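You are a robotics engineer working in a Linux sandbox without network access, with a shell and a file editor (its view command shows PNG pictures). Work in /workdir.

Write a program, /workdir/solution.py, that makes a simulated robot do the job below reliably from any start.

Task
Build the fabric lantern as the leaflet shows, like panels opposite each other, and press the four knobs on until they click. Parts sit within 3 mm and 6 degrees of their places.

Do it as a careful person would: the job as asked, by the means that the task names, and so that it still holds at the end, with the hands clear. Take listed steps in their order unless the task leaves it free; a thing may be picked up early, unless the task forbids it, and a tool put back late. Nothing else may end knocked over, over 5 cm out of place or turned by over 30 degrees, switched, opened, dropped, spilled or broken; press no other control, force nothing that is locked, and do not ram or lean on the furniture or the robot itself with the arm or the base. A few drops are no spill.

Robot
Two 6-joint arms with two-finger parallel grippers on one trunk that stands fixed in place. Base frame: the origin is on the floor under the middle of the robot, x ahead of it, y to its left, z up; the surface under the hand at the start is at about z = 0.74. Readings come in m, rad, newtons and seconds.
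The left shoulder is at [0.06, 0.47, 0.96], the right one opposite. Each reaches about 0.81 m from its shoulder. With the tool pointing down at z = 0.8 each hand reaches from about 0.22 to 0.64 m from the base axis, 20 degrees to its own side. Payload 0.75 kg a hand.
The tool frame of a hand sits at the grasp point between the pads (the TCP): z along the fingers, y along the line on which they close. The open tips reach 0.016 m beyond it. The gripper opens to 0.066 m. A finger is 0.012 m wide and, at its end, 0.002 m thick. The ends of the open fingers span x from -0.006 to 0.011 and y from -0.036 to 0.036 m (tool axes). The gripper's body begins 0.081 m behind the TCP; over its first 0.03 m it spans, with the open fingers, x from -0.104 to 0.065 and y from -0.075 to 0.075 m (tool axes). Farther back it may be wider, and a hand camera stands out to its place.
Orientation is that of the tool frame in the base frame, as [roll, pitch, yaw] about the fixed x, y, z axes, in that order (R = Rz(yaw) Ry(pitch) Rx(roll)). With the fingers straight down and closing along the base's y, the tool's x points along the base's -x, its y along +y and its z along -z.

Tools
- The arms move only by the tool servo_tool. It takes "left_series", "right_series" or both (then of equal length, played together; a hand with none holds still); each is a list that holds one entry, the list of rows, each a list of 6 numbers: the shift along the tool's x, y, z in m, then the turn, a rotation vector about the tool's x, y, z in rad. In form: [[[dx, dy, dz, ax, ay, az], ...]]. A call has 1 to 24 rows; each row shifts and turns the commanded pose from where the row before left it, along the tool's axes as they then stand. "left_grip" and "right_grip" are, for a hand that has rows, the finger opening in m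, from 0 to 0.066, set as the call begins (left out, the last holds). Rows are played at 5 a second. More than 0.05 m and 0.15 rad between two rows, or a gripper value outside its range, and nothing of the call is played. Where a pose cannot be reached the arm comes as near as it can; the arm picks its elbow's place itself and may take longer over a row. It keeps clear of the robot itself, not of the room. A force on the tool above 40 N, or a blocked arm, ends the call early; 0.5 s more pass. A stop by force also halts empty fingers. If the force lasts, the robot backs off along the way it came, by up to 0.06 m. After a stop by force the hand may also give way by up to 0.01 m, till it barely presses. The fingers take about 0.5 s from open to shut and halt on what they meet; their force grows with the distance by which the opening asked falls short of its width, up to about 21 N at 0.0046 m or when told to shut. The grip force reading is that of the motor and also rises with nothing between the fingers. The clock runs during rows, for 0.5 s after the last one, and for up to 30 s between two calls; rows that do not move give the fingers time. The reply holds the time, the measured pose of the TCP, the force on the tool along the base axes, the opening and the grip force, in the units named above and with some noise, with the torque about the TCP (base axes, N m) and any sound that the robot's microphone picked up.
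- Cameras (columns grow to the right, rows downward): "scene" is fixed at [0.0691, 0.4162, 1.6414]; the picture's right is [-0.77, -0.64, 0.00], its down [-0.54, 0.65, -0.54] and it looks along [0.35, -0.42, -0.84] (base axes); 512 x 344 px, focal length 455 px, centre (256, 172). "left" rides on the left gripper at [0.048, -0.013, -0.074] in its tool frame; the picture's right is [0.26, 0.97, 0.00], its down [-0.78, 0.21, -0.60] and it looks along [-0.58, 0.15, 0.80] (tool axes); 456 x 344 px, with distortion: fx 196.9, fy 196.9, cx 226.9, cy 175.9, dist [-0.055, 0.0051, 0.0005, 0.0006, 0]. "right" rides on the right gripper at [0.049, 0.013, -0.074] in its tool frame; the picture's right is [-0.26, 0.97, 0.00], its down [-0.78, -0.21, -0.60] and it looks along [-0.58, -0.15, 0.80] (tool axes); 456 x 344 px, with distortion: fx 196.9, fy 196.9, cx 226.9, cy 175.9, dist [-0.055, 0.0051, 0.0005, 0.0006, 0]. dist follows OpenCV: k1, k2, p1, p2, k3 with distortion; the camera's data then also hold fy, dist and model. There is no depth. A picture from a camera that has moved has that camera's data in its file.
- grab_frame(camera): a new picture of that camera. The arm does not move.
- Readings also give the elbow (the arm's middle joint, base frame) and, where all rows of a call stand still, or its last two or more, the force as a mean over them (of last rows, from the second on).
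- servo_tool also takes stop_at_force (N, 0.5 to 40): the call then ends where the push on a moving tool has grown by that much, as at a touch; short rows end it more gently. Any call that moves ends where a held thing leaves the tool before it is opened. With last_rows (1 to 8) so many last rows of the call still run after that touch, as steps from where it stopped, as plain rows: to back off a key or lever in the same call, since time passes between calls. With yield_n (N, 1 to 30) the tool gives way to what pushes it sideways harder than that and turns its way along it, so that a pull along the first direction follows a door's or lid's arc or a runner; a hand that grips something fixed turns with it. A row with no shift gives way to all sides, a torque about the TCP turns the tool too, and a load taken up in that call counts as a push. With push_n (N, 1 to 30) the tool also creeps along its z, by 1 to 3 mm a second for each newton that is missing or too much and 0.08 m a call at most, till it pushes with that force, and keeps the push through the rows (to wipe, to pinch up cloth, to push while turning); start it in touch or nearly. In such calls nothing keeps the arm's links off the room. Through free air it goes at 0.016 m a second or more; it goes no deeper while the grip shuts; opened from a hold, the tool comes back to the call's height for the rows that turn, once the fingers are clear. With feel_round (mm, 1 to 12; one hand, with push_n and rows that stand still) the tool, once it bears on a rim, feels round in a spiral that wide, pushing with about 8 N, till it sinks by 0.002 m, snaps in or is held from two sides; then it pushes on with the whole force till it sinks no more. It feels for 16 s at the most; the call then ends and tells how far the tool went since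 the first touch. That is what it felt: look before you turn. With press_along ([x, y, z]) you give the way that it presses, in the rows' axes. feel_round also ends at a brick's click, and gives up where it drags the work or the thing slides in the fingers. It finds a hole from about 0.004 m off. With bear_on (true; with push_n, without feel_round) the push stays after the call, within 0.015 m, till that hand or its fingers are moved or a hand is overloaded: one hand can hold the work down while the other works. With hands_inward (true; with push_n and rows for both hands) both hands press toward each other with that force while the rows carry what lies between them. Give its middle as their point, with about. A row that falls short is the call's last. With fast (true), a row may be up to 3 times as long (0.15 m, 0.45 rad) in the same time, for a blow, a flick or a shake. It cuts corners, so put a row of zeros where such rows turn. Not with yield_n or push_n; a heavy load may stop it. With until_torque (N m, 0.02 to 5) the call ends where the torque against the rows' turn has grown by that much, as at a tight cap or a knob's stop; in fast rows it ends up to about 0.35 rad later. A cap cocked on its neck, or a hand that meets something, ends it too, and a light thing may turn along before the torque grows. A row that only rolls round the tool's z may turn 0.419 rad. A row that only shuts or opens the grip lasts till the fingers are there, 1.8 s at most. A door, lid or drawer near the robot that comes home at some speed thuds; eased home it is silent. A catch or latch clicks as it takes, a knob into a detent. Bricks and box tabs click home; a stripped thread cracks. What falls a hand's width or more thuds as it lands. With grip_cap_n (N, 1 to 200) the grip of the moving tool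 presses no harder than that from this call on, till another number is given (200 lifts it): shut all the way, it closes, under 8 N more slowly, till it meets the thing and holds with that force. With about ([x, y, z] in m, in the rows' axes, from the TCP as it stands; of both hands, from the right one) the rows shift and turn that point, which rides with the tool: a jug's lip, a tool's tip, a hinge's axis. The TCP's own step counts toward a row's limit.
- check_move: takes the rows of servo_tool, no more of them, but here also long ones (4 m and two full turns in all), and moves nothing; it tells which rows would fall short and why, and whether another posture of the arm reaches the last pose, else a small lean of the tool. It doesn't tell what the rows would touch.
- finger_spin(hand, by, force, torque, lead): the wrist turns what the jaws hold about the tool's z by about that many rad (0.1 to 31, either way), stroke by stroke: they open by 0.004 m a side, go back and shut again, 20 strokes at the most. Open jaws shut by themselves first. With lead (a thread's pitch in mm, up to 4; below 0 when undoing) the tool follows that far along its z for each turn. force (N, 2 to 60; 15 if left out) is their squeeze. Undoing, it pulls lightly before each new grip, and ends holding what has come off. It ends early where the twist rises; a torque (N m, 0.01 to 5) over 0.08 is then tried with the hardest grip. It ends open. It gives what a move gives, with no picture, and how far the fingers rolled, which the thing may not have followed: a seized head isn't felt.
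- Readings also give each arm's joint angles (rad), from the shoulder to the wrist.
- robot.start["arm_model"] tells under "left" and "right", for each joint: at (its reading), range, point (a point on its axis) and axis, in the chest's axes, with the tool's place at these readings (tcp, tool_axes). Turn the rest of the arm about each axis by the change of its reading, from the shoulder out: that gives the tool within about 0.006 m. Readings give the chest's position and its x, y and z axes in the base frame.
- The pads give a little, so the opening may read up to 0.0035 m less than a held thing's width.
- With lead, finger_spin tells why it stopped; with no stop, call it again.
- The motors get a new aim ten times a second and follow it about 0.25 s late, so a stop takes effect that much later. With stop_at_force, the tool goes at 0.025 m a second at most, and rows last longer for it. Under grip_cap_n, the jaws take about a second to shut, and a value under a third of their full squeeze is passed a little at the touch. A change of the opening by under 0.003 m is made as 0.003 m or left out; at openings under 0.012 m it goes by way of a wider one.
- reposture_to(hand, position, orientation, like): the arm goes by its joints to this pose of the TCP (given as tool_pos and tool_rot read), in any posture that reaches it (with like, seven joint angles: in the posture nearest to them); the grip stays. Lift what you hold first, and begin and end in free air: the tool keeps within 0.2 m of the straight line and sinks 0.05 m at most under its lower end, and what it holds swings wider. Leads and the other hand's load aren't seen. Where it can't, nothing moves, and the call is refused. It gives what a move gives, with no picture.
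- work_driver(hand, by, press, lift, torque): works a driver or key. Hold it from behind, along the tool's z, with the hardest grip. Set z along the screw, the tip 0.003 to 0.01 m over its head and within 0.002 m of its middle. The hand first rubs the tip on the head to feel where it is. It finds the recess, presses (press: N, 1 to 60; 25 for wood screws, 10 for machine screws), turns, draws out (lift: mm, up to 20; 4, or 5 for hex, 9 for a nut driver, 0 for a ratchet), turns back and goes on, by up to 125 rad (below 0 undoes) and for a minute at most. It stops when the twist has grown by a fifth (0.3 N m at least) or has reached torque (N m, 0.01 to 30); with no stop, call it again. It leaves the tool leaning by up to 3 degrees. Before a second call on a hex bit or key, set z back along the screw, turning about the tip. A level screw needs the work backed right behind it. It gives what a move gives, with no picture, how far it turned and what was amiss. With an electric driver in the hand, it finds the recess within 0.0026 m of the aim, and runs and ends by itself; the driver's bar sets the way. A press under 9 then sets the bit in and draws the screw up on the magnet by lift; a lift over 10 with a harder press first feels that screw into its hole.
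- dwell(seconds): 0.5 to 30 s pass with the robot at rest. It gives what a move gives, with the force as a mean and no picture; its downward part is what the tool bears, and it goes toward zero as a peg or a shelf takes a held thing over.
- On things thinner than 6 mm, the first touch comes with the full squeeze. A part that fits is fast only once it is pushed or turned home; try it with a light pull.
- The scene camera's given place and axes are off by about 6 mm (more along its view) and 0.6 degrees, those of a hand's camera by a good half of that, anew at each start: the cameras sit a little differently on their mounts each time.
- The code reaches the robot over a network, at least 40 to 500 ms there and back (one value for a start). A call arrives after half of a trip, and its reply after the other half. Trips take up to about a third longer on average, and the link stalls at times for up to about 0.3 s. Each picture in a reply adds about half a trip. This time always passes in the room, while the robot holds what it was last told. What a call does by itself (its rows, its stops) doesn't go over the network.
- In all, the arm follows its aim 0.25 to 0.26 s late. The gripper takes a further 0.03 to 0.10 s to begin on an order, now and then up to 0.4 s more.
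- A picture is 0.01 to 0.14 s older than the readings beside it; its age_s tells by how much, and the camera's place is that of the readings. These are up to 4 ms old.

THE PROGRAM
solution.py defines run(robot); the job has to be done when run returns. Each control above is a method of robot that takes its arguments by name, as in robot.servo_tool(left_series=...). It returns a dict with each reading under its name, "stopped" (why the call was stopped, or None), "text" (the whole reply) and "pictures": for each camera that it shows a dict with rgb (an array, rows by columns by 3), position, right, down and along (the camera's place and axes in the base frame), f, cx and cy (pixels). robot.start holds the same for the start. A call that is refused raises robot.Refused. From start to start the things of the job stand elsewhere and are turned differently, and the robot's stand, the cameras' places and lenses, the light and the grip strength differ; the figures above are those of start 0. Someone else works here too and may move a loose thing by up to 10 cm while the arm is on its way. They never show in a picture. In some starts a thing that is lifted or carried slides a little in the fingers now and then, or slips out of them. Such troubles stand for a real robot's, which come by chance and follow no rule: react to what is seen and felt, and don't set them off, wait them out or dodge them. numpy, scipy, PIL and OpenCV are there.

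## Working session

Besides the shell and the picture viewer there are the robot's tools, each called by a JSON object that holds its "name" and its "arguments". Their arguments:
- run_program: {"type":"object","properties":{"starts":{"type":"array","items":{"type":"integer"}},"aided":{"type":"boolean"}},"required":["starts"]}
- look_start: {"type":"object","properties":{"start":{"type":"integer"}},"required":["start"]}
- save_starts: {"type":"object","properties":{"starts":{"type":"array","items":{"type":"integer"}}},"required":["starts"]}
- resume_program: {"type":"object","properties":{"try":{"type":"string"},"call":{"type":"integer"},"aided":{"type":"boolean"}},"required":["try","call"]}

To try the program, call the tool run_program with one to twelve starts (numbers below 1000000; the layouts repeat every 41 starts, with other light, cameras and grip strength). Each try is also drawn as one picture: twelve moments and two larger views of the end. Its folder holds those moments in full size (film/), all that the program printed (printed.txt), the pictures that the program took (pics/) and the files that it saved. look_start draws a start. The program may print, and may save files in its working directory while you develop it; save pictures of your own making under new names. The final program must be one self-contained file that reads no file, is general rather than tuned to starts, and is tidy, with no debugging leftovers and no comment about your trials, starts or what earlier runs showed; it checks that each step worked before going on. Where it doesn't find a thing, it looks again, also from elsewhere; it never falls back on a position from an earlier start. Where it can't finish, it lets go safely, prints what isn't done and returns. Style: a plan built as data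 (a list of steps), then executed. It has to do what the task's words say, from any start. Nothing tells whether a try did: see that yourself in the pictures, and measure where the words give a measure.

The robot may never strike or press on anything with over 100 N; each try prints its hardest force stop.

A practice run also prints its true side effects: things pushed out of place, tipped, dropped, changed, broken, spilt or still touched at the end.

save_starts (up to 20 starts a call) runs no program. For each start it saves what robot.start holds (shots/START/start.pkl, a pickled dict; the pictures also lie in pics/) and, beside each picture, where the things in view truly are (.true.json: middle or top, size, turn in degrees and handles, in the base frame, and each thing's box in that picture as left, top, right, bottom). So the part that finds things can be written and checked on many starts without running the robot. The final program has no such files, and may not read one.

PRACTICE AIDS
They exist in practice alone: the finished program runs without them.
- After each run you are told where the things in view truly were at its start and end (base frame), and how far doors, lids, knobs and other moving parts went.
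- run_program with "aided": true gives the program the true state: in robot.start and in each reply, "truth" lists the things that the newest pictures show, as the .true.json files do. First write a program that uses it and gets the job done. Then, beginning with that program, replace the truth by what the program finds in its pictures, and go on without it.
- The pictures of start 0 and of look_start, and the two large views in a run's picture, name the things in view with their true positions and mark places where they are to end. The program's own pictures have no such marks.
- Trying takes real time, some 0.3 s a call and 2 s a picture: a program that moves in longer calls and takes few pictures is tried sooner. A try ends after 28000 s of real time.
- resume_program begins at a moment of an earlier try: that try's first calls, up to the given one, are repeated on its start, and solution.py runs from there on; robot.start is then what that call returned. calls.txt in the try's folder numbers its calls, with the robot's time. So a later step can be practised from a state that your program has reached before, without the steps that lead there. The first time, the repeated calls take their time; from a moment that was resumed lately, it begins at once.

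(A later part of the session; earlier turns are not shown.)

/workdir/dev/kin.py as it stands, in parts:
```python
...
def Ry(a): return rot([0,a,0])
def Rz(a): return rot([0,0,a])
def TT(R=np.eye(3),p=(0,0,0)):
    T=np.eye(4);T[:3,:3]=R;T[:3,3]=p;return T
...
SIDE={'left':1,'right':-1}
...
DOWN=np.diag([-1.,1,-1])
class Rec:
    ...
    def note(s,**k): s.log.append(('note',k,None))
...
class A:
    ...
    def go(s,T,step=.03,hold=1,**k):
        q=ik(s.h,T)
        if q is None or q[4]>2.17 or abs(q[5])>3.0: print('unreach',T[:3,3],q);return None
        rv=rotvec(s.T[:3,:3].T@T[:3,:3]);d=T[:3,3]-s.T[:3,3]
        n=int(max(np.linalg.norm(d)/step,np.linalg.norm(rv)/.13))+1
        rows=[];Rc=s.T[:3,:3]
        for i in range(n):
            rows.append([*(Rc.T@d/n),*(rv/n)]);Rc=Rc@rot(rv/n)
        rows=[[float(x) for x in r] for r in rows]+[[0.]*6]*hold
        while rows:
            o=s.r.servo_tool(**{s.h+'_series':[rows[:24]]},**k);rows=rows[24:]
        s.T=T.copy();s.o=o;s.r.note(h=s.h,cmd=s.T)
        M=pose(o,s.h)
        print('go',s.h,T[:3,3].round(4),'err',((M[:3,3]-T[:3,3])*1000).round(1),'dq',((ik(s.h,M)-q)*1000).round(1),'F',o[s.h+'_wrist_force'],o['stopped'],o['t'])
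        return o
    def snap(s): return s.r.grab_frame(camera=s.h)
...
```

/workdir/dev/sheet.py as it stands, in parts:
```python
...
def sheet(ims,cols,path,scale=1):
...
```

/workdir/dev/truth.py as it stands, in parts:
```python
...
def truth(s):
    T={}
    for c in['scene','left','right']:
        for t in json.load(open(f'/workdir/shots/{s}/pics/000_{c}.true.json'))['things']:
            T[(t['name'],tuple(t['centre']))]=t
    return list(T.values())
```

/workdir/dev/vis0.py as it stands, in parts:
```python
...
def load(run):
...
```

```bash
cd /workdir; cat dev/vis0.py; cat dev/cal3.py; cat dev/fing.py; cat dev/sheet.py dev/plot.py dev/truth.py
```

```text
from kin import *
import cv2
from sheet import sheet
K=(196.9,226.9,175.9);D=(-0.055,0.0051,0.0005,0.0006)
def proj(P):
    z=np.maximum(P[...,2],1e-3);x=P[...,0]/z;y=P[...,1]/z;r=np.minimum(x*x+y*y,4)
    g=1+D[0]*r+D[1]*r*r
    return np.stack([K[0]*(x*g+2*D[2]*x*y+D[3]*(r+2*x*x))+K[1],K[0]*(y*g+D[2]*(r+2*y*y)+2*D[3]*x*y)+K[2]],-1)-.5
def rays(uv):
    p=cv2.undistortPointsIter(np.array(uv,float).reshape(-1,1,2)+.5,np.array([[K[0],0,K[1]],[0,K[0],K[2]],[0,0,1]]),np.array(D),None,None,(3,40,1e-6)).reshape(-1,2)
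    return np.c_[p,np.ones(len(p))]
def ap(T,P): return np.asarray(P)@T[:3,:3].T+T[:3,3]
def tw(x): return TT(rot(x[3:6]),x[:3])
def camT(p): return TT(rot(rotvec(np.array([p['right'],p['down'],p['along']]).T)),p['position'])
def load(run):
    out=[];last=None;cmd={};hist={'left':[],'right':[]}
    for n,k,o in pickle.load(open(f'/workdir/runs/{run}/rec.pkl','rb')):
        if n=='note':
            if 'cmd' in k: cmd[k['h']]=k['cmd']
        elif n=='grab_frame':
            h=k['camera']
            if h!='scene': p=o['pictures'][h];out.append(dict(h=h,rgb=p['rgb'],C=camT(p),T=pose(last,h),q=joints(last,h),o=last,cmd=cmd.get(h),truth=o.get('truth'),open=last[h+'_opening'],age=p['age_s']))
        elif 't' in o: last=o
    return out
def samp(img,uv): return cv2.remap(img,uv[...,0].astype('f4'),uv[...,1].astype('f4'),cv2.INTER_CUBIC,borderMode=cv2.BORDER_REPLICATE)
def seg(a,b,step=.003,m=.0015):
    a=np.array(a,float);b=np.array(b,float);L=np.linalg.norm(b-a);n=step if step>=1 else max(2,int(L/step))
    t=np.linspace(m/L,1-m/L,n)[:,None];return np.c_[a+t*(b-a),np.tile((b-a)/L,(n,1))]
def find(img,uv,n,r):
    s=np.arange(-r-1,r+1.01,.5);t=n[:,::-1]*[1,-1]
    pr=sum(samp(img,uv[:,None]+s[:,None]*n[:,None]+k*t[:,None]) for k in(-1,0,1))/3
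    g=np.linalg.norm(pr[:,2:]-pr[:,:-2],axis=-1);s=s[1:-1]
    i=np.argmax((g*np.exp(-.5*(s/r)**2))[:,1:-1]*((g[:,1:-1]>=g[:,2:])&(g[:,1:-1]>=g[:,:-2])),1)+1;j=np.arange(len(uv))
    a,b,c=g[j,i-1],g[j,i],g[j,i+1]
    return s[i]+.25*np.clip((a-c)/np.minimum(a-2*b+c,-1e-6),-1,1),b*(b>=a)*(b>=c)
def fingers(rgb):
    f=cv2.GaussianBlur(rgb.astype('f4'),(0,0),1.2)
    return f
def base_edges(eye,g=(.068,.052,.007,.0235),sel=None):
    E=[];w,c,s,r=g;V=[];kind=[]
    for k in range(4):
        R=Rz(k*np.pi/2);e=R.T@eye
        def add(x,v,kd): E.append(np.c_[x[:,:3]@R.T,x[:,3:]@R.T]);V.append(np.full(len(x),v));kind.append(np.full(len(x),kd))
        add(seg((w,-w,0),(w,w,0),30),e[0]<w,0);add(seg((w,-w,-.024),(w,w,-.024),30),e[0]>w,0)
        add(seg((w,w,0),(w,w,-.024),4),(e[0]>w)!=(e[1]>w),0)
        for j in range(4):
            Q=Rz(j*np.pi/2);add(seg(Q@(s,-s,0)+(c,c,0),Q@(s,s,0)+(c,c,0),4,.003),(Q.T@(e-(c,c,0)))[0]<-.02,1)
    a=np.linspace(0,2*np.pi,40,endpoint=False);E.append(np.c_[r*np.cos(a),r*np.sin(a),0*a,-np.sin(a),np.cos(a),0*a]);V.append(np.zeros(40,bool));kind.append(np.full(40,2))
    return np.vstack(E),np.concatenate(V),np.concatenate(kind)
def draw(rgb,uvs,s=2,cols=((0,255,255),(255,0,255),(0,255,0),(255,255,0),(0,0,255)),gam=.7):
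    im=cv2.resize((255*(rgb[...,::-1]/255.)**gam).astype('u1'),None,fx=s,fy=s,interpolation=cv2.INTER_CUBIC)
    for uv,c in zip(uvs,cols):
        for u in uv:
            if np.abs(u).max()<1000: cv2.circle(im,tuple(int(round(x)) for x in((u+.5)*s-.5)),1 if s>1 else 0,c,-1)
    return im
from cal1 import *
np.set_printoptions(suppress=True,linewidth=200)
CAM={'left':TT(rot([-.5438,-.419,1.265]),[.0479,-.0131,-.0733]),'right':TT(rot([-.448,-.5827,1.759]),[.04855,.01285,-.0736])}
def grav(h,q):
    # rough gravity torques
    s=-SIDE[h]
    def U(q):
        R=Ry(q[1]);p1=R@[L1*np.sin(BEND),0,L1*np.cos(BEND)];R=R@Ry(q[2]-np.pi/2);p2=p1+R@[L2,0,0]
        R=R@Rx(s*q[3])@Ry(q[4])@Rx(s*q[5]);p3=p2+R@[.1,0,.012]
        return 9.81*(.8*.68*p1[2]+.75*(p1[2]*.45+p2[2]*.55)+.7*p3[2])
    return -np.array([(U(q+1e-4*e)-U(q-1e-4*e))/2e-4 for e in np.eye(6)])
if __name__=='__main__':
  out=pickle.load(open('cal1.pkl','rb'));B=TT(np.eye(3),[.325,-.014,.764]);g=(.068,.05,.0064,.02)
  E=base_edges(np.zeros(3),g)[0]
  for run,V in out.items():
    h=V[0]['h'];mask=fmask(V)
    for v in V: v['qq']=ik(h,v['C']@inv(CAM[h]));v['g']=grav(h,v['qq']);v['e']=v['qq']-ik(h,v['cmd'])
    for a,b in zip(V[1:],V): a['dir']=np.sign(a['qq']-b['qq'])
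    V=V[1:]
    def Xs(x,v): return inv(TT(rot([x[34],x[35],0]),x[12:15]+[.06,-.47,.96])@TT(np.eye(3),[-.06,.47,-.96])@fk(h,v['qq']+x[:6]+x[15:21]*v['g']+x[21:27]*np.tanh(v['g']/.05)+x[27:33]*v['dir'])@TT(np.eye(3),x[6:9])@CAM[h]@TT(rot(x[9:12])))@B@TT(Rz(x[33]))
    x=np.zeros(36)
    for it,(a,b,c,d) in enumerate([(1,0,0,0),(0,0,0,0),(1,0,0,0),(1,1,0,0),(1,0,1,0),(1,1,1,1)]):
        sig=np.r_[[.03]*6,[.003]*3,[.006]*3,[.0003+a*.005]*3,b*np.array([0,.005,.01,.05,.05,.05]),c*np.array([0,0,0,.01,.01,.01]),[.005*d]*6,.005,.01,.01]
        def res(y):
            r=np.concatenate([((proj(ap(Xs(y*sig,v),E[v['idx'],:3]))-v['m'])*v['n']).sum(1) for v in V])
            return np.r_[r/(1+(r/.5)**2)**.35,y*1.]
        s=least_squares(res,np.zeros(36),max_nfev=15);x=s.x*sig
        if it==0:
            for v in V: v.update(fitbase(v,mask,Xs(x,v),g,(4,3,2,2,2)))
            print('single',np.median(np.abs(np.concatenate([v['res'] for v in V]))));continue
        print((a,b,c,d),'res %.3f'%np.median(np.abs(s.fun)),'dq',np.degrees(x[:6]).round(2),'cam',(x[6:9]*1e3).round(1),np.degrees(x[9:12]).round(2),'mount',(x[12:15]*1e3).round(1),'tilt',np.degrees(x[34:]).round(2),'flex',(x[16:21]*1e3).round(1),'play',(x[24:27]*1e3).round(1),'dir',(x[27:33]*1e3).round(1))
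    for v in V[::3]:
        Ta=B@inv(v['X'])@inv(CAM[h]);Tb=B@inv(Xs(x,v))@inv(CAM[h])
        print(((Ta-Tb)[:3,3]*1e3).round(1),np.degrees(rotvec(Ta[:3,:3]@Tb[:3,:3].T)).round(2),v['g'].round(2))
from vis0 import *
from cal3 import CAM
from scipy.optimize import least_squares
from scipy.sparse import lil_matrix
np.set_printoptions(suppress=True,linewidth=200)
V=[v for v in load('008_start55')[:14] if v['open']>.015]
for v in V: v['k']=int(v['h']=='right')
k=2
for s in range(41):
    d=pickle.load(open(f'../shots/{s}/start.pkl','rb'))
    for h in SIDE: V.append(dict(h=h,rgb=d['pictures'][h]['rgb'],open=.066,k=k));k+=1
NK=k
def model(g,op):
    g=g*1e-3
    E=np.vstack([seg((g[0],g[1],.008),(g[2],g[3],-.035),24,0),seg((-.003,g[4],g[5]),(.003,g[4],g[6]),4,0),seg((g[7],g[8],.008),(g[9],g[10],-.018),20,0)])
    E[:,1]+=op/2;return np.vstack([E,E*[1,-1,1,1,-1,1]])
POL=np.r_[np.ones(24),-np.ones(24),-np.ones(24),np.ones(24)]
g=np.array([-5.5,0,-15,1,0,12,12,6,3,13,13.]);c=np.zeros((NK,6));c[1]=[-2.15,-1.8,2.3,4.9,0,0]
def X(v,c): return inv(TT(np.eye(3),c[:3]*1e-3)@CAM[v['h']]@TT(rot(c[3:]*1e-3)))
def meas(v,r):
    E=model(g,v['open']);T=X(v,c[v['k']]);uv=proj(ap(T,E[:,:3]));t=proj(ap(T,E[:,:3]+1e-4*E[:,3:]))-uv;t/=np.linalg.norm(t,axis=1)[:,None];n=t[:,::-1]*[1,-1]
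    img=cv2.GaussianBlur(v['rgb'].astype('f4'),(0,0),.7)
    if r>3: img=np.clip(img,55,100)
    d,w=find(img,uv,n,r);v['m']=uv+d[:,None]*n;v['n']=n*(w>12)[:,None]
def rs(v,g,c): return ((proj(ap(X(v,c),model(g,v['open'])[:,:3]))-v['m'])*v['n']).sum(1)
sg=np.array([3,3,3,5,5,5.])
for it,r in enumerate([16,10,6,3,2]):
    W=[v for v in V if v['k']==1]
    for v in W: meas(v,r)
    g=least_squares(lambda x:np.concatenate([rs(v,x,c[1]) for v in W]+[(x-g)*.3]),g,loss='cauchy',f_scale=r/4).x
print(g.round(2))
for rnd in range(2):
  for k in range(NK):
    W=[v for v in V if v['k']==k]
    for r in ([20,14,8,4,2] if rnd==0 else [4,2]):
        for v in W: meas(v,r)
        c[k]=least_squares(lambda x:np.concatenate([rs(v,g,x) for v in W]+[x/sg*.2*max(1,r/2)]),c[k],loss='cauchy',f_scale=r/4).x
  def F(x):
    cc=x[11:].reshape(-1,6);r=np.concatenate([rs(v,x[:11],cc[v['k']]) for v in V]);return np.r_[r/(1+(r/.4)**2)**.4,(cc/sg*.5).ravel()]
  S=lil_matrix((len(V)*96+NK*6,11+NK*6))
  for i,v in enumerate(V): S[i*96:i*96+96,:11]=1;S[i*96:i*96+96,11+6*v['k']:17+6*v['k']]=1
  for i in range(NK*6): S[len(V)*96+i,11+i]=1
  s=least_squares(F,np.r_[g,c.ravel()],jac_sparsity=S,max_nfev=25);g=s.x[:11];c=s.x[11:].reshape(-1,6)
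  print(g.round(2),np.median(np.abs(s.fun)),'\n',c[:2].round(1),c[2::2].mean(0).round(1),c[3::2].mean(0).round(1),c.std(0).round(1),np.abs(c).max(0).round(1))
R=np.array([rs(v,g,c[v['k']]) for v in V]);print(np.median(R,0).round(1))
sheet([draw(v['rgb'],[proj(ap(X(v,c[v['k']]),model(g,v['open'])[:,:3]))],4)[400:900,540:1340] for v in [V[0],V[3],V[5],V[8]]],2,'../v/a.png')
pickle.dump((g,c),open('fing.pkl','wb'))
import sys,cv2,numpy as np
def sheet(ims,cols,path,scale=1):
    h=max(i.shape[0] for i in ims);w=max(i.shape[1] for i in ims)
    rows=(len(ims)+cols-1)//cols
    S=np.zeros((rows*h,cols*w,3),np.uint8)
    for k,i in enumerate(ims):
        S[k//cols*h:k//cols*h+i.shape[0],k%cols*w:k%cols*w+i.shape[1]]=i
    if scale!=1: S=cv2.resize(S,None,fx=scale,fy=scale,interpolation=cv2.INTER_CUBIC if scale>1 else cv2.INTER_AREA)
    cv2.imwrite(path,S)
import cv2,numpy as np
COL=[(200,0,0),(0,0,220),(0,150,0),(200,0,200),(0,160,200),(0,0,0),(200,200,0)]
def plot(series,title='',w=440,h=260,line=True):
    im=np.full((h,w,3),255,'u1');X=np.concatenate([s[0] for s in series]);Y=np.concatenate([s[1] for s in series])
    x0,x1,y0,y1=X.min(),X.max()+1e-9,Y.min(),Y.max()+1e-9
    P=lambda x,y:(int(40+(x-x0)/(x1-x0)*(w-50)),int(h-20-(y-y0)/(y1-y0)*(h-40)))
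    for t in np.linspace(0,1,5):
        y=y0+t*(y1-y0);x=x0+t*(x1-x0);cv2.line(im,P(x0,y),P(x1,y),(225,)*3);cv2.putText(im,'%.3g'%y,(0,P(x0,y)[1]),0,.35,(0,0,0));cv2.putText(im,'%.3g'%x,(P(x,y0)[0]-15,h-5),0,.35,(0,0,0))
    for s,c in zip(series,COL*9):
        p=[P(*a) for a in zip(*s)]
        if line: cv2.polylines(im,[np.array(p)],False,c)
        for a in p: cv2.circle(im,a,2,c,-1)
    cv2.putText(im,title,(50,14),0,.45,(0,0,0));return im
import json
def truth(s):
    T={}
    for c in['scene','left','right']:
        for t in json.load(open(f'/workdir/shots/{s}/pics/000_{c}.true.json'))['things']:
            T[(t['name'],tuple(t['centre']))]=t
    return list(T.values())
```

```bash
cd /workdir; cat > /tmp/a.py <<'E'
import sys;sys.path.insert(0,'dev')
from sheet import *
import pickle
ims=[]
for s in (0,5,11):
    d=pickle.load(open(f'shots/{s}/start.pkl','rb'))
    for c in('scene','left','right'): ims.append(d['pictures'][c]['rgb'][...,::-1])
sheet(ims,3,'v/a.png')
E
python /tmp/a.py; ls runs/009_start55 runs/009_start55/film; cat shots/0/pics/000_scene.true.json | head -c 2500
```

```text
runs/009_start55:
calls.txt
film
film.png
log.txt
pics
printed.txt
rec.pkl
solution.py

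runs/009_start55/film:
00_0s.png
01_6s.png
02_12s.png
03_20s.png
04_25s.png
05_27s.png
06_41s.png
07_43s.png
08_51s.png
09_57s.png
10_64s.png
11_69s.png
{"time_s": 0.0, "things": [{"name": "lantern base", "centre": [0.305, -0.102, 0.752], "size": [0.136, 0.136, 0.024], "yaw": -2.0, "tilt": 0, "foot_top_z": [0.74, 0.764], "box": [297, 145, 363, 220]}, {"name": "brass candle cup", "centre": [0.335, 0.053, 0.75], "size": [0.044, 0.044, 0.02], "yaw": 78.0, "tilt": 0, "foot_top_z": [0.74, 0.76]}, {"name": "battery candle", "centre": [0.493, -0.084, 0.769], "size": [0.036, 0.036, 0.059], "yaw": 92.0, "tilt": 0, "foot_top_z": [0.74, 0.799], "box": [246, 130, 258, 151]}, {"name": "grooved post", "centre": [0.518, 0.323, 0.835], "size": [0.018, 0.018, 0.175], "yaw": 174.0, "tilt": 0, "foot_top_z": [0.748, 0.923], "box": [90, 218, 122, 260]}, {"name": "red lantern panel", "centre": [0.44, -0.256, 0.815], "size": [0.09, 0.005, 0.139], "yaw": -16.0, "tilt": 3, "foot_top_z": [0.746, 0.885], "box": [322, 76, 334, 90]}, {"name": "grooved post", "centre": [0.513, 0.271, 0.835], "size": [0.018, 0.018, 0.175], "yaw": 84.0, "tilt": 0, "foot_top_z": [0.748, 0.923], "box": [114, 200, 143, 243]}, {"name": "cream lantern panel", "centre": [0.429, -0.296, 0.815], "size": [0.09, 0.005, 0.139], "yaw": -16.0, "tilt": 3, "foot_top_z": [0.746, 0.885], "box": [323, 61, 346, 114]}, {"name": "grooved post", "centre": [0.507, 0.219, 0.835], "size": [0.018, 0.018, 0.175], "yaw": 84.0, "tilt": 0, "foot_top_z": [0.748, 0.923], "box": [137, 183, 163, 228]}, {"name": "red lantern panel", "centre": [0.416, -0.342, 0.815], "size": [0.09, 0.005, 0.139], "yaw": -16.0, "tilt": 3, "foot_top_z": [0.746, 0.885], "box": [334, 54, 362, 105]}, {"name": "grooved post", "centre": [0.502, 0.168, 0.835], "size": [0.018, 0.018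, 0.175], "yaw": 174.0, "tilt": 0, "foot_top_z": [0.748, 0.923], "box": [159, 167, 182, 213]}, {"name": "cream lantern panel", "centre": [0.401, -0.395, 0.815], "size": [0.09, 0.005, 0.139], "yaw": -16.0, "tilt": 3, "foot_top_z": [0.746, 0.885], "box": [350, 42, 381, 98]}, {"name": "lantern top frame", "centre": [0.291, 0.261, 0.768], "size": [0.136, 0.136, 0.056], "yaw": -20.0, "tilt": 0, "foot_top_z": [0.74, 0.796], "box": [173, 275, 251, 330]}, {"name": "red knob", "centre": [0.261, 0.048, 0.749], "size": [0.022, 0.022, 0.018], "yaw": -30.0, "tilt": 0, "foot_top_z": [0.74, 0.758], "box": [291, 233, 302, 244]}, {"name": "red knob", "centre": [0.412, 0.026, 0.749], "size": [0.022, 0.022, 0.018], "yaw": -135.0, "tilt": 0, "foot_top_z": [0.74, 0.758], "box": [245, 187, 254, 197]}, {"name": "red knob", "centre": [0.538, -0.03, 0.749], "siz
```

View /workdir/v/a.png

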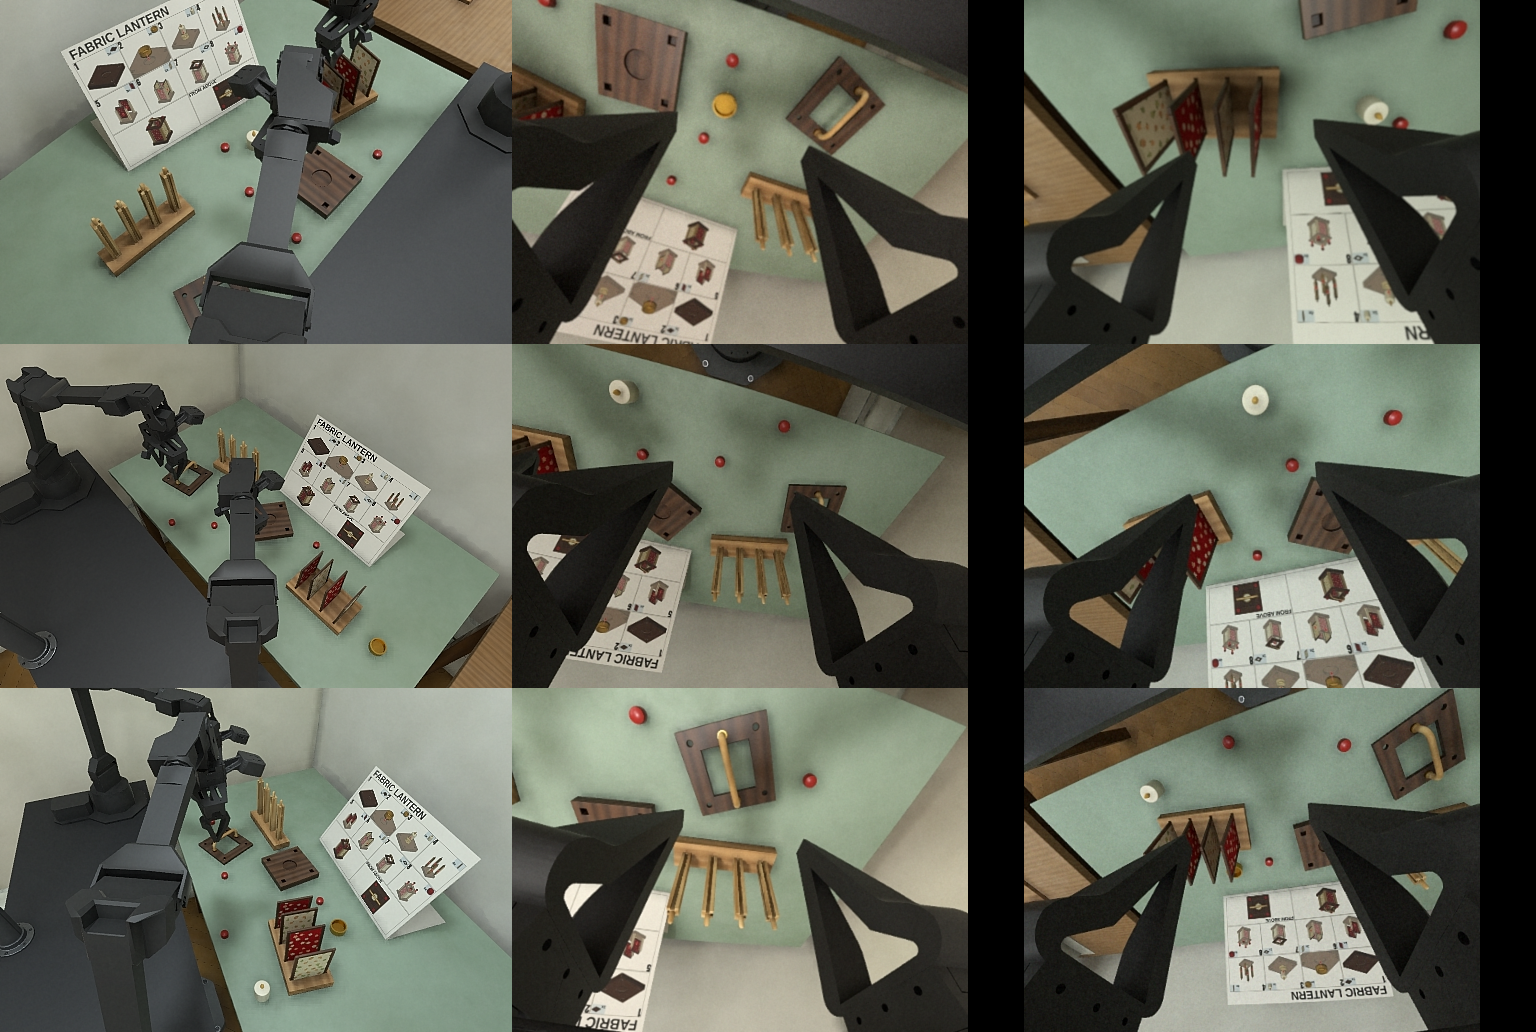

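View /workdir/runs/009_start55/film.png

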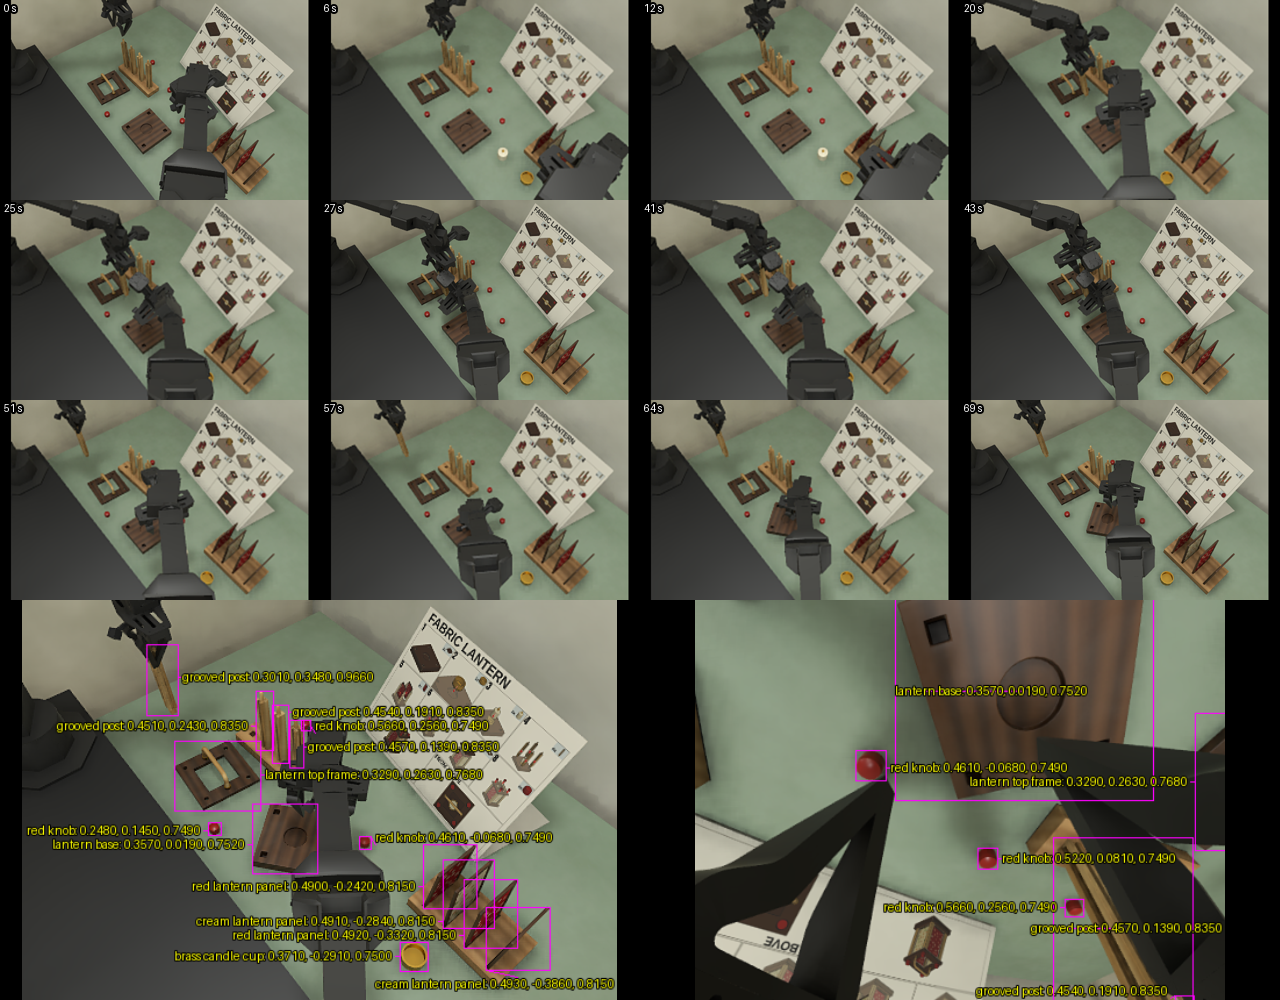

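```bash
cd /workdir; df -h . | tail -1; cat dev/e4.py; python - <<'E'
import sys;sys.path.insert(0,'dev')
from truth import *
import numpy as np
for s in range(41):
    T=truth(s);o=[]
    for nm in ['base','cup','battery','top frame','knob','post','panel']:
        d=[min(np.hypot(t['centre'][0]-.06,abs(t['centre'][1])-.47),9) for t in T if nm in t['name'] and 'rack' not in t['name']]
        o.append('%.2f'%min(d) if d else ' -- ')
    print(s,*o,end=' | ' if s%2==0 else '\n')
print(set(t['name'] for s in range(41) for t in truth(s)))
E
```

```text
/dev/vda        252G  1.7G   80G   2% /
def main(r):
    R=A(r,'right');L=A(r,'left')
    L.go(TT(DOWN,[.28,.42,1.08]))
    T=TT(Rz(1.0)@DOWN,[.30,-.07,.92])
    o=r.reposture_to(hand='right',position=[float(x) for x in T[:3,3]],orientation=[float(x) for x in Ro.from_matrix(T[:3,:3]).as_euler('xyz')]);print(o['text']);R.T=T.copy()
    R.go(T);R.go(T)
    for tag,d,n in[('x',TT(np.eye(3),[.00025,0,0]),24),('rx',TT(Rx(.001)),30),('ry',TT(Ry(.001)),30)]:
        r.note(tag='lead');T=T@np.linalg.matrix_power(d,100);R.go(T)
        r.note(tag=tag)
        for i in range(n): T=T@d;R.go(T,hold=0)
    r.note(tag='hold')
    for i in range(15): R.go(T,hold=0)
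0 0.44 0.50 0.58 0.31 0.29 0.48 0.35 | 1 0.69 0.40 0.35 0.44 0.50 0.56 0.49
2 0.54 0.36 0.57 0.35 0.43 0.45 0.40 | 3 0.31 0.61 0.67 0.59 0.39 0.52 0.46
4 0.63 0.48 0.48 0.39 0.45 0.51 0.44 | 5 0.62 0.40 0.41 0.41 0.37 0.56 0.40
6 0.57 0.44 0.56 0.43 0.47 0.54 0.40 | 7 0.58 0.47 0.51 0.28 0.34 0.48 0.29
8 0.51 0.57 0.33 0.29 0.39 0.47 0.26 | 9 0.50 0.30 0.41 0.29 0.52 0.45 0.30
10 0.56 0.34 0.24 0.37 0.29 0.44 0.42 | 11 0.64 0.56 0.30 0.40 0.33 0.51 0.39
12 0.54 0.30 0.49 0.45 0.31 0.53 0.47 | 13 0.61 0.37 0.42 0.34 0.48 0.50 0.37
14 0.53 0.36 0.42 0.34 0.57 0.43 0.44 | 15 0.53 0.44 0.51 0.31 0.50 0.40 0.22
16 0.52 0.37 0.69 0.39 0.39 0.47 0.39 | 17 0.63 0.36 0.63 0.44 0.30 0.53 0.40
18 0.59 0.38 0.48 0.32 0.47 0.49 0.32 | 19 0.52 0.30 0.43 0.47 0.44 0.54 0.50
20 0.57 0.26 0.49 0.35 0.41 0.51 0.36 | 21 0.54 0.24 0.38 0.48 0.32 0.62 0.52
22 0.46 0.70 0.59 0.38 0.31 0.54 0.43 | 23 0.54 0.61 0.53 0.42 0.43 0.59 0.46
24 0.60 0.38 0.27 0.38 0.33 0.54 0.38 | 25 0.58 0.45 0.31 0.35 0.39 0.47 0.43
26 0.55 0.33 0.64 0.41 0.45 0.64 0.37 | 27 0.65 0.31 0.53 0.45 0.38 0.55 0.52
28 0.53 0.42  --  0.39 0.25 0.49 0.40 | 29 0.63 0.47 0.50 0.30 0.36 0.46 0.40
30 0.52 0.25 0.55 0.40 0.41 0.54 0.36 | 31 0.54 0.50 0.25 0.40 0.36 0.48 0.30
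32 0.60 0.34 0.41 0.33 0.48 0.46 0.45 | 33 0.68 0.49 0.49 0.40 0.49 0.58 0.53
34 0.55 0.38 0.49 0.26 0.39 0.49 0.38 | 35 0.55 0.30 0.32 0.42 0.41 0.47 0.45
36 0.58  --  0.54 0.31 0.42 0.50 0.42 | 37 0.58 0.39 0.36 0.29 0.35 0.49 0.42
38 0.67 0.52 0.54 0.41 0.42 0.60 0.51 | 39 0.57 0.64 0.49 0.48 0.38 0.52 0.48
40 0.53 0.42 0.34 0.32 0.28 0.52 0.38 | {'lantern top frame', 'battery candle', 'grooved post', 'panel block', 'brass candle cup', 'post block', 'red knob', 'leaflet', 'lantern base', 'cream lantern panel', 'red lantern panel'}
```

```bash
cd /workdir; cat > dev/e5.py <<'E'
def main(r):
    arms={h:A(r,h) for h in SIDE};tr={}
    def addt(o):
        for t in o.get('truth') or []: tr[(t['name'],round(t['centre'][0],2),round(t['centre'][1],2))]=t
    addt(r.start)
    def park(h): arms[h].go(TT(Rz(-SIDE[h]*.3)@DOWN,[.28,.42*SIDE[h],1.08]),step=.045)
    for h in SIDE: park(h)
    addt(r.grab_frame(camera='scene'))
    for h in SIDE: addt(arms[h].snap())
    T=list(tr.values());tall=np.array([t['centre'][:2] for t in T if t['name'].endswith(('post','panel'))])
    for h in SIDE:
        a=arms[h];sh=np.array([.06,.47*SIDE[h]]);seen={}
        for t in sorted(T,key=lambda t:np.linalg.norm(t['centre'][:2]-sh)):
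            c=np.array(t['centre']);nm=t['name']
            if c[1]*SIDE[h]<0 or np.linalg.norm(c[:2]-sh)>.58 or nm=='leaflet' or seen.get(nm,0)>=(2 if 'post' in nm else 1): continue
            seen[nm]=seen.get(nm,0)+1
            az=np.arctan2(c[1]-sh[1],c[0]-sh[0]);top=t['foot_top_z'][1]
            near=np.linalg.norm(tall-c[:2],axis=1).min()<.16
            if nm.endswith(('post','panel')): views=[(0,0,.03,.02),(1.2,0,.035,.03),(-1.2,0,.035,.01)];
            elif 'block' in nm: top=.92;views=[(0,0,.05,.0),(1.3,0,.05,-.04),(-1.3,0,.05,-.04)]
            elif near: continue
            elif 'frame' in nm or 'base' in nm: views=[(0,0,.08,-.02),(1.3,0,.05,-.03),(-1.3,0,.04,-.04),(0,.0,.03,-.07)]
            else: views=[(0,0,.035,.03),(1.3,0,.03,0),(-1.3,0,.03,-.03),(0,0,.022,-.07)]
            r.note(tag=nm)
            u=(c[:2]-sh)/np.linalg.norm(c[:2]-sh);hi=TT(Rz(az)@DOWN,[*(sh+u*min(.52,np.linalg.norm(c[:2]-sh))),1.0])
            a.go(hi,step=.045,hold=0)
            for yaw,tilt,dz,dx in views:
                R=Rz(az+yaw)@DOWN
                if a.go(TT(R,np.r_[c[:2],top]-R@[dx,0,dz]),step=.04,hold=2): a.snap()
            a.go(hi,step=.045,hold=0)
        for x,y,yaw in[(.42,.22,-.2),(.40,.15,-.9)]:
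            r.note(tag='leaflet')
            if a.go(TT(Rz(yaw*SIDE[h])@Ry(-.3)@DOWN,[x,y*SIDE[h],1.02]),step=.045,hold=2): a.snap()
        park(h)
E
cat dev/kin.py dev/e5.py > solution.py
```

```text
(no output)
```

{"name": "run_program", "arguments": {"starts": [10,2,19,24], "aided": true}}

```text
start 10: the program ran to its end; ended at 109 s after 77 calls; force stops 0; side effects: none; picture: runs/011_start10/film.png
truly, at the start (base frame, m): lantern base middle [0.361, -0.003, 0.752], turned -92.0 degrees; brass candle cup middle [0.326, -0.257, 0.75], turned 3.0 degrees; battery candle middle [0.288, -0.383, 0.769], turned 123.0 degrees; grooved post middle [0.478, 0.328, 0.835], turned -178.0 degrees; red lantern panel middle [0.454, -0.253, 0.815], turned 8.0 degrees; grooved post middle [0.479, 0.276, 0.835], turned 92.0 degrees; cream lantern panel middle [0.46, -0.294, 0.815], turned 8.0 degrees; grooved post middle [0.481, 0.224, 0.835], turned 92.0 degrees; red lantern panel middle [0.467, -0.341, 0.815], turned 8.0 degrees; grooved post middle [0.483, 0.173, 0.835], turned -178.0 degrees; cream lantern panel middle [0.475, -0.395, 0.815], turned 8.0 degrees; lantern top frame middle [0.34, 0.227, 0.768], turned 4.0 degrees; red knob middle [0.404, 0.108, 0.749], turned -74.0 degrees; red knob middle [0.237, -0.239, 0.749], turned 73.0 degrees; red knob middle [0.565, -0.038, 0.749], turned -111.0 degrees; red knob middle [0.544, 0.048, 0.749], turned -172.0 degrees
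truly, at the end (base frame, m): lantern base middle [0.361, -0.003, 0.752], turned -92.0 degrees; brass candle cup middle [0.326, -0.257, 0.75], turned 3.0 degrees; battery candle middle [0.288, -0.383, 0.769], turned 123.0 degrees; grooved post middle [0.478, 0.328, 0.835], turned -178.0 degrees; red lantern panel middle [0.454, -0.253, 0.815], turned 8.0 degrees; grooved post middle [0.479, 0.276, 0.835], turned 92.0 degrees; cream lantern panel middle [0.46, -0.294, 0.815], turned 8.0 degrees; grooved post middle [0.481, 0.224, 0.835], turned 92.0 degrees; red lantern panel middle [0.467, -0.341, 0.815], turned 8.0 degrees; grooved post middle [0.483, 0.173, 0.835], turned -178.0 degrees; cream lantern panel middle [0.475, -0.395, 0.815], turned 8.0 degrees; lantern top frame middle [0.34, 0.227, 0.768], turned 4.0 degrees; red knob middle [0.404, 0.108, 0.749], turned -74.0 degrees; red knob middle [0.237, -0.239, 0.749], turned 73.0 degrees; red knob middle [0.565, -0.038, 0.749], turned -111.0 degrees; red knob middle [0.544, 0.048, 0.749], turned -172.0 degrees

start 2: the program ran to its end; ended at 165 s after 87 calls; force stops 0; side effects: none; picture: runs/011_start2/film.png
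truly, at the start (base frame, m): lantern base middle [0.439, -0.079, 0.752], turned -96.0 degrees; brass candle cup middle [0.335, -0.245, 0.75], turned -40.0 degrees; battery candle middle [0.463, 0.061, 0.769], turned -67.0 degrees; grooved post middle [0.492, 0.34, 0.835], turned 175.0 degrees; red lantern panel middle [0.505, -0.264, 0.815], turned -23.0 degrees; grooved post middle [0.487, 0.288, 0.835], turned 85.0 degrees; cream lantern panel middle [0.489, -0.302, 0.815], turned -23.0 degrees; grooved post middle [0.483, 0.236, 0.835], turned 85.0 degrees; red lantern panel middle [0.471, -0.347, 0.815], turned -23.0 degrees; grooved post middle [0.479, 0.185, 0.835], turned 175.0 degrees; cream lantern panel middle [0.45, -0.397, 0.815], turned -23.0 degrees; lantern top frame middle [0.343, 0.265, 0.768], turned 98.0 degrees; red knob middle [0.268, -0.088, 0.749], turned 69.0 degrees; red knob middle [0.33, 0.008, 0.749], turned 72.0 degrees; red knob middle [0.304, 0.06, 0.749], turned 112.0 degrees; red knob middle [0.417, 0.127, 0.749], turned -89.0 degrees
truly, at the end (base frame, m): lantern base middle [0.439, -0.079, 0.752], turned -96.0 degrees; brass candle cup middle [0.335, -0.245, 0.75], turned -40.0 degrees; battery candle middle [0.463, 0.061, 0.769], turned -67.0 degrees; grooved post middle [0.492, 0.34, 0.835], turned 175.0 degrees; red lantern panel middle [0.505, -0.264, 0.815], turned -23.0 degrees; grooved post middle [0.487, 0.288, 0.835], turned 85.0 degrees; cream lantern panel middle [0.489, -0.302, 0.815], turned -23.0 degrees; grooved post middle [0.483, 0.236, 0.835], turned 85.0 degrees; red lantern panel middle [0.471, -0.347, 0.815], turned -23.0 degrees; grooved post middle [0.479, 0.185, 0.835], turned 175.0 degrees;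 cream lantern panel middle [0.45, -0.397, 0.815], turned -23.0 degrees; lantern top frame middle [0.343, 0.265, 0.768], turned 98.0 degrees; red knob middle [0.268, -0.088, 0.749], turned 69.0 degrees; red knob middle [0.33, 0.008, 0.749], turned 72.0 degrees; red knob middle [0.304, 0.06, 0.749], turned 112.0 degrees; red knob middle [0.417, 0.127, 0.749], turned -89.0 degrees

start 19: the program ran to its end; ended at 154 s after 81 calls; force stops 0; side effects: none; picture: runs/011_start19/film.png
truly, at the start (base frame, m): lantern base middle [0.43, -0.101, 0.752], turned 29.0 degrees; brass candle cup middle [0.285, -0.274, 0.75], turned 47.0 degrees; battery candle middle [0.435, -0.252, 0.769], turned 68.0 degrees; grooved post middle [0.574, 0.29, 0.835], turned 179.0 degrees; red lantern panel middle [0.539, -0.275, 0.815], turned 7.0 degrees; grooved post middle [0.573, 0.238, 0.835], turned 89.0 degrees; cream lantern panel middle [0.544, -0.317, 0.815], turned 7.0 degrees; grooved post middle [0.572, 0.186, 0.835], turned 89.0 degrees; red lantern panel middle [0.55, -0.364, 0.815], turned 7.0 degrees; grooved post middle [0.571, 0.134, 0.835], turned 179.0 degrees; cream lantern panel middle [0.557, -0.418, 0.815], turned 7.0 degrees; lantern top frame middle [0.429, 0.18, 0.768], turned -149.0 degrees; red knob middle [0.292, 0.092, 0.749], turned -98.0 degrees; red knob middle [0.501, 0.034, 0.749], turned -57.0 degrees; red knob middle [0.37, 0.027, 0.749], turned -87.0 degrees; red knob middle [0.559, -0.054, 0.749], turned 61.0 degrees
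truly, at the end (base frame, m): lantern base middle [0.43, -0.101, 0.752], turned 29.0 degrees; brass candle cup middle [0.285, -0.274, 0.75], turned 47.0 degrees; battery candle middle [0.435, -0.252, 0.769], turned 68.0 degrees; grooved post middle [0.574, 0.29, 0.835], turned 179.0 degrees; red lantern panel middle [0.539, -0.275, 0.815], turned 7.0 degrees; grooved post middle [0.573, 0.238, 0.835], turned 89.0 degrees; cream lantern panel middle [0.544, -0.317, 0.815], turned 7.0 degrees; grooved post middle [0.572, 0.186, 0.835], turned 89.0 degrees; red lantern panel middle [0.55, -0.364, 0.815], turned 7.0 degrees; grooved post middle [0.571, 0.134, 0.835], turned 179.0 degrees; cream lantern panel middle [0.557, -0.418, 0.815], turned 7.0 degrees; lantern top frame middle [0.429, 0.18, 0.768], turned -149.0 degrees; red knob middle [0.501, 0.034, 0.749], turned -57.0 degrees; red knob middle [0.37, 0.027, 0.749], turned -87.0 degrees; red knob middle [0.559, -0.054, 0.749], turned 61.0 degrees; panel block middle [0.547, -0.344, 0.752], turned -83.0 degrees

start 24: the program ran to its end; ended at 111 s after 75 calls; force stops 0; side effects: none; picture: runs/011_start24/film.png
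truly, at the start (base frame, m): lantern base middle [0.48, -0.044, 0.752], turned 167.0 degrees; brass candle cup middle [0.221, -0.122, 0.75], turned -57.0 degrees; battery candle middle [0.325, -0.397, 0.769], turned -162.0 degrees; grooved post middle [0.553, 0.259, 0.835], turned 162.0 degrees; red lantern panel middle [0.426, -0.225, 0.815], turned -1.0 degrees; grooved post middle [0.537, 0.209, 0.835], turned 72.0 degrees; cream lantern panel middle [0.426, -0.267, 0.815], turned -1.0 degrees; grooved post middle [0.521, 0.16, 0.835], turned 72.0 degrees; red lantern panel middle [0.425, -0.315, 0.815], turned -1.0 degrees; grooved post middle [0.505, 0.11, 0.835], turned 162.0 degrees; cream lantern panel middle [0.424, -0.369, 0.815], turned -1.0 degrees; lantern top frame middle [0.323, 0.196, 0.768], turned -46.0 degrees; red knob middle [0.45, -0.156, 0.749], turned 5.0 degrees; red knob middle [0.332, -0.278, 0.749], turned 148.0 degrees; red knob middle [0.311, -0.033, 0.749], turned -61.0 degrees; red knob middle [0.326, -0.173, 0.749], turned -86.0 degrees
truly, at the end (base frame, m): lantern base middle [0.48, -0.044, 0.752], turned 167.0 degrees; brass candle cup middle [0.299, -0.125, 0.75], turned -66.0 degrees; battery candle middle [0.325, -0.397, 0.769], turned -162.0 degrees; grooved post middle [0.553, 0.259, 0.835], turned 162.0 degrees; red lantern panel middle [0.426, -0.225, 0.815], turned -1.0 degrees; grooved post middle [0.537, 0.209, 0.835], turned 72.0 degrees; cream lantern panel middle [0.426, -0.267, 0.815], turned -1.0 degrees; grooved post middle [0.521, 0.16, 0.835], turned 72.0 degrees; red lantern panel middle [0.425, -0.315, 0.815], turned -1.0 degrees; grooved post middle [0.505, 0.11, 0.835], turned 162.0 degrees; cream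 lantern panel middle [0.424, -0.369, 0.815], turned -1.0 degrees; lantern top frame middle [0.323, 0.196, 0.768], turned -46.0 degrees; red knob middle [0.45, -0.156, 0.749], turned 5.0 degrees; red knob middle [0.332, -0.278, 0.749], turned 148.0 degrees; red knob middle [0.311, -0.033, 0.749], turned -61.0 degrees; red knob middle [0.326, -0.173, 0.749], turned -86.0 degrees
```

```bash
cd /workdir; ls runs; tail -n 3 runs/011*/log.txt
```

```text
002_start1
005_start0
006_start0
007_start14
007_start55
008_start55
009_start55
010_start2
011_start10
011_start19
011_start2
011_start24
==> runs/011_start10/log.txt <==
go right [ 0.42 -0.22  1.02] err [-404.9   88.    56.4] dq [  890.3  -244.9    93.6   395.9   299.5 -1660.7] F [-0.4, -7.9, -4.7] None 104.4
go right [ 0.4  -0.15  1.02] err [-408.1  -43.6   55.1] dq [  889.6  -397.4   277.7   217.7   474.8 -1564.1] F [-0.5, 7.8, 3.0] None 106.6
go right [ 0.28 -0.42  1.08] err [-33.6 365.8  59.5] dq [  928.1   915.7 -1325.3    -5.8   410.8 -1570.2] F [-6.5, -13.0, -9.7] None 108.9

==> runs/011_start19/log.txt <==
go right [ 0.42 -0.22  1.02] err [-0.9  2.7 -5.7] dq [  2.9  12.8  -0.1   7.7  -0.8 -17.4] F [7.7, 6.5, 2.3] None 148.5
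go right [ 0.4  -0.15  1.02] err [ 0.4 -4.5 -0.3] dq [-10.8  -5.3   7.3   7.7   4.4 -11.2] F [-6.9, -6.3, -3.8] None 151.3
go right [ 0.28 -0.42  1.08] err [1.5 3.4 1.2] dq [ 0.7  3.8 -6.8 14.2 -2.9 -3.8] F [5.5, 3.0, 3.5] None 154.2

==> runs/011_start2/log.txt <==
go right [ 0.42 -0.22  1.02] err [-23.1 -27.2  -1.6] dq [ 10.  -80.9 104.6 -58.7  31.2 269.1] F [7.6, 4.9, 2.9] None 159.5
go right [ 0.4  -0.15  1.02] err [ -4.9 -31.6   0.8] dq [-15.  -82.6 106.7 -74.2 -24.9 272.4] F [-6.5, -5.4, -3.5] None 162.4
go right [ 0.28 -0.42  1.08] err [-68.3  12.9  -2.7] dq [ 156.9 -218.6  150.6   10.5   50.6  412.6] F [3.4, 3.7, 4.2] None 165.2

==> runs/011_start24/log.txt <==
go right [ 0.42 -0.22  1.02] err [-279.4   97.4   11.1] dq [ 821.4  -17.6  -14.6 -117.9  442.1 1548.7] F [0.7, -8.8, -2.3] None 106.9
go right [ 0.4  -0.15  1.02] err [-230.1   92.7   10.7] dq [ 711.6    1.3  -37.5 -348.8  269.1 1510.8] F [-2.3, -9.4, -3.1] None 109.1
go right [ 0.28 -0.42  1.08] err [-379.   252.4    5.5] dq [1838.2  399.4 -400.1  -11.8   26.7 2596.9] F [0.6, 0.6, -3.8] None 111.4
```

```bash
cd /workdir; cat > /tmp/a.py <<'E'
import sys;sys.path.insert(0,'dev')
from vis0 import *
V=load('011_start19');print(len(V))
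sheet([cv2.putText(np.ascontiguousarray(v['rgb'][...,::-1]),str(i),(5,40),0,1.4,(0,255,255),3) for i,v in enumerate(V)],6,'v/a.png',.62)
for n,k,o in pickle.load(open('runs/011_start2/rec.pkl','rb')):
    if n=='servo_tool' and len(o['text'])>900: print(o['text'][:500]);print('--')
E
python /tmp/a.py | head -40
```

```text
31
t: 135.5
left_tool_pos: [0.28, 0.4206, 1.0805]
left_tool_rot: [-3.126, 0.0, 2.843]
left_wrist_force: [0.7, 0.1, 0.7]
left_torque: [0.01, 0.03, 0.03]
left_opening: 0.0661
left_grasp_force: 0.0
left_joint angles: [0.206, -0.438, 0.0, 1.93, 0.016, 1.651, -0.093]
left_elbow: [-0.0119, 0.485, 1.257]
right_tool_pos: [0.2376, -0.1351, 0.779]
right_tool_rot: [-3.136, 0.002, -2.328]
right_wrist_force: [4.6, 7.4, -4.3]
right_torque: [-0.13, 0.02, -0.11]
right_opening: 0.0661
right_grasp_force: 0.0
right_j
--
```

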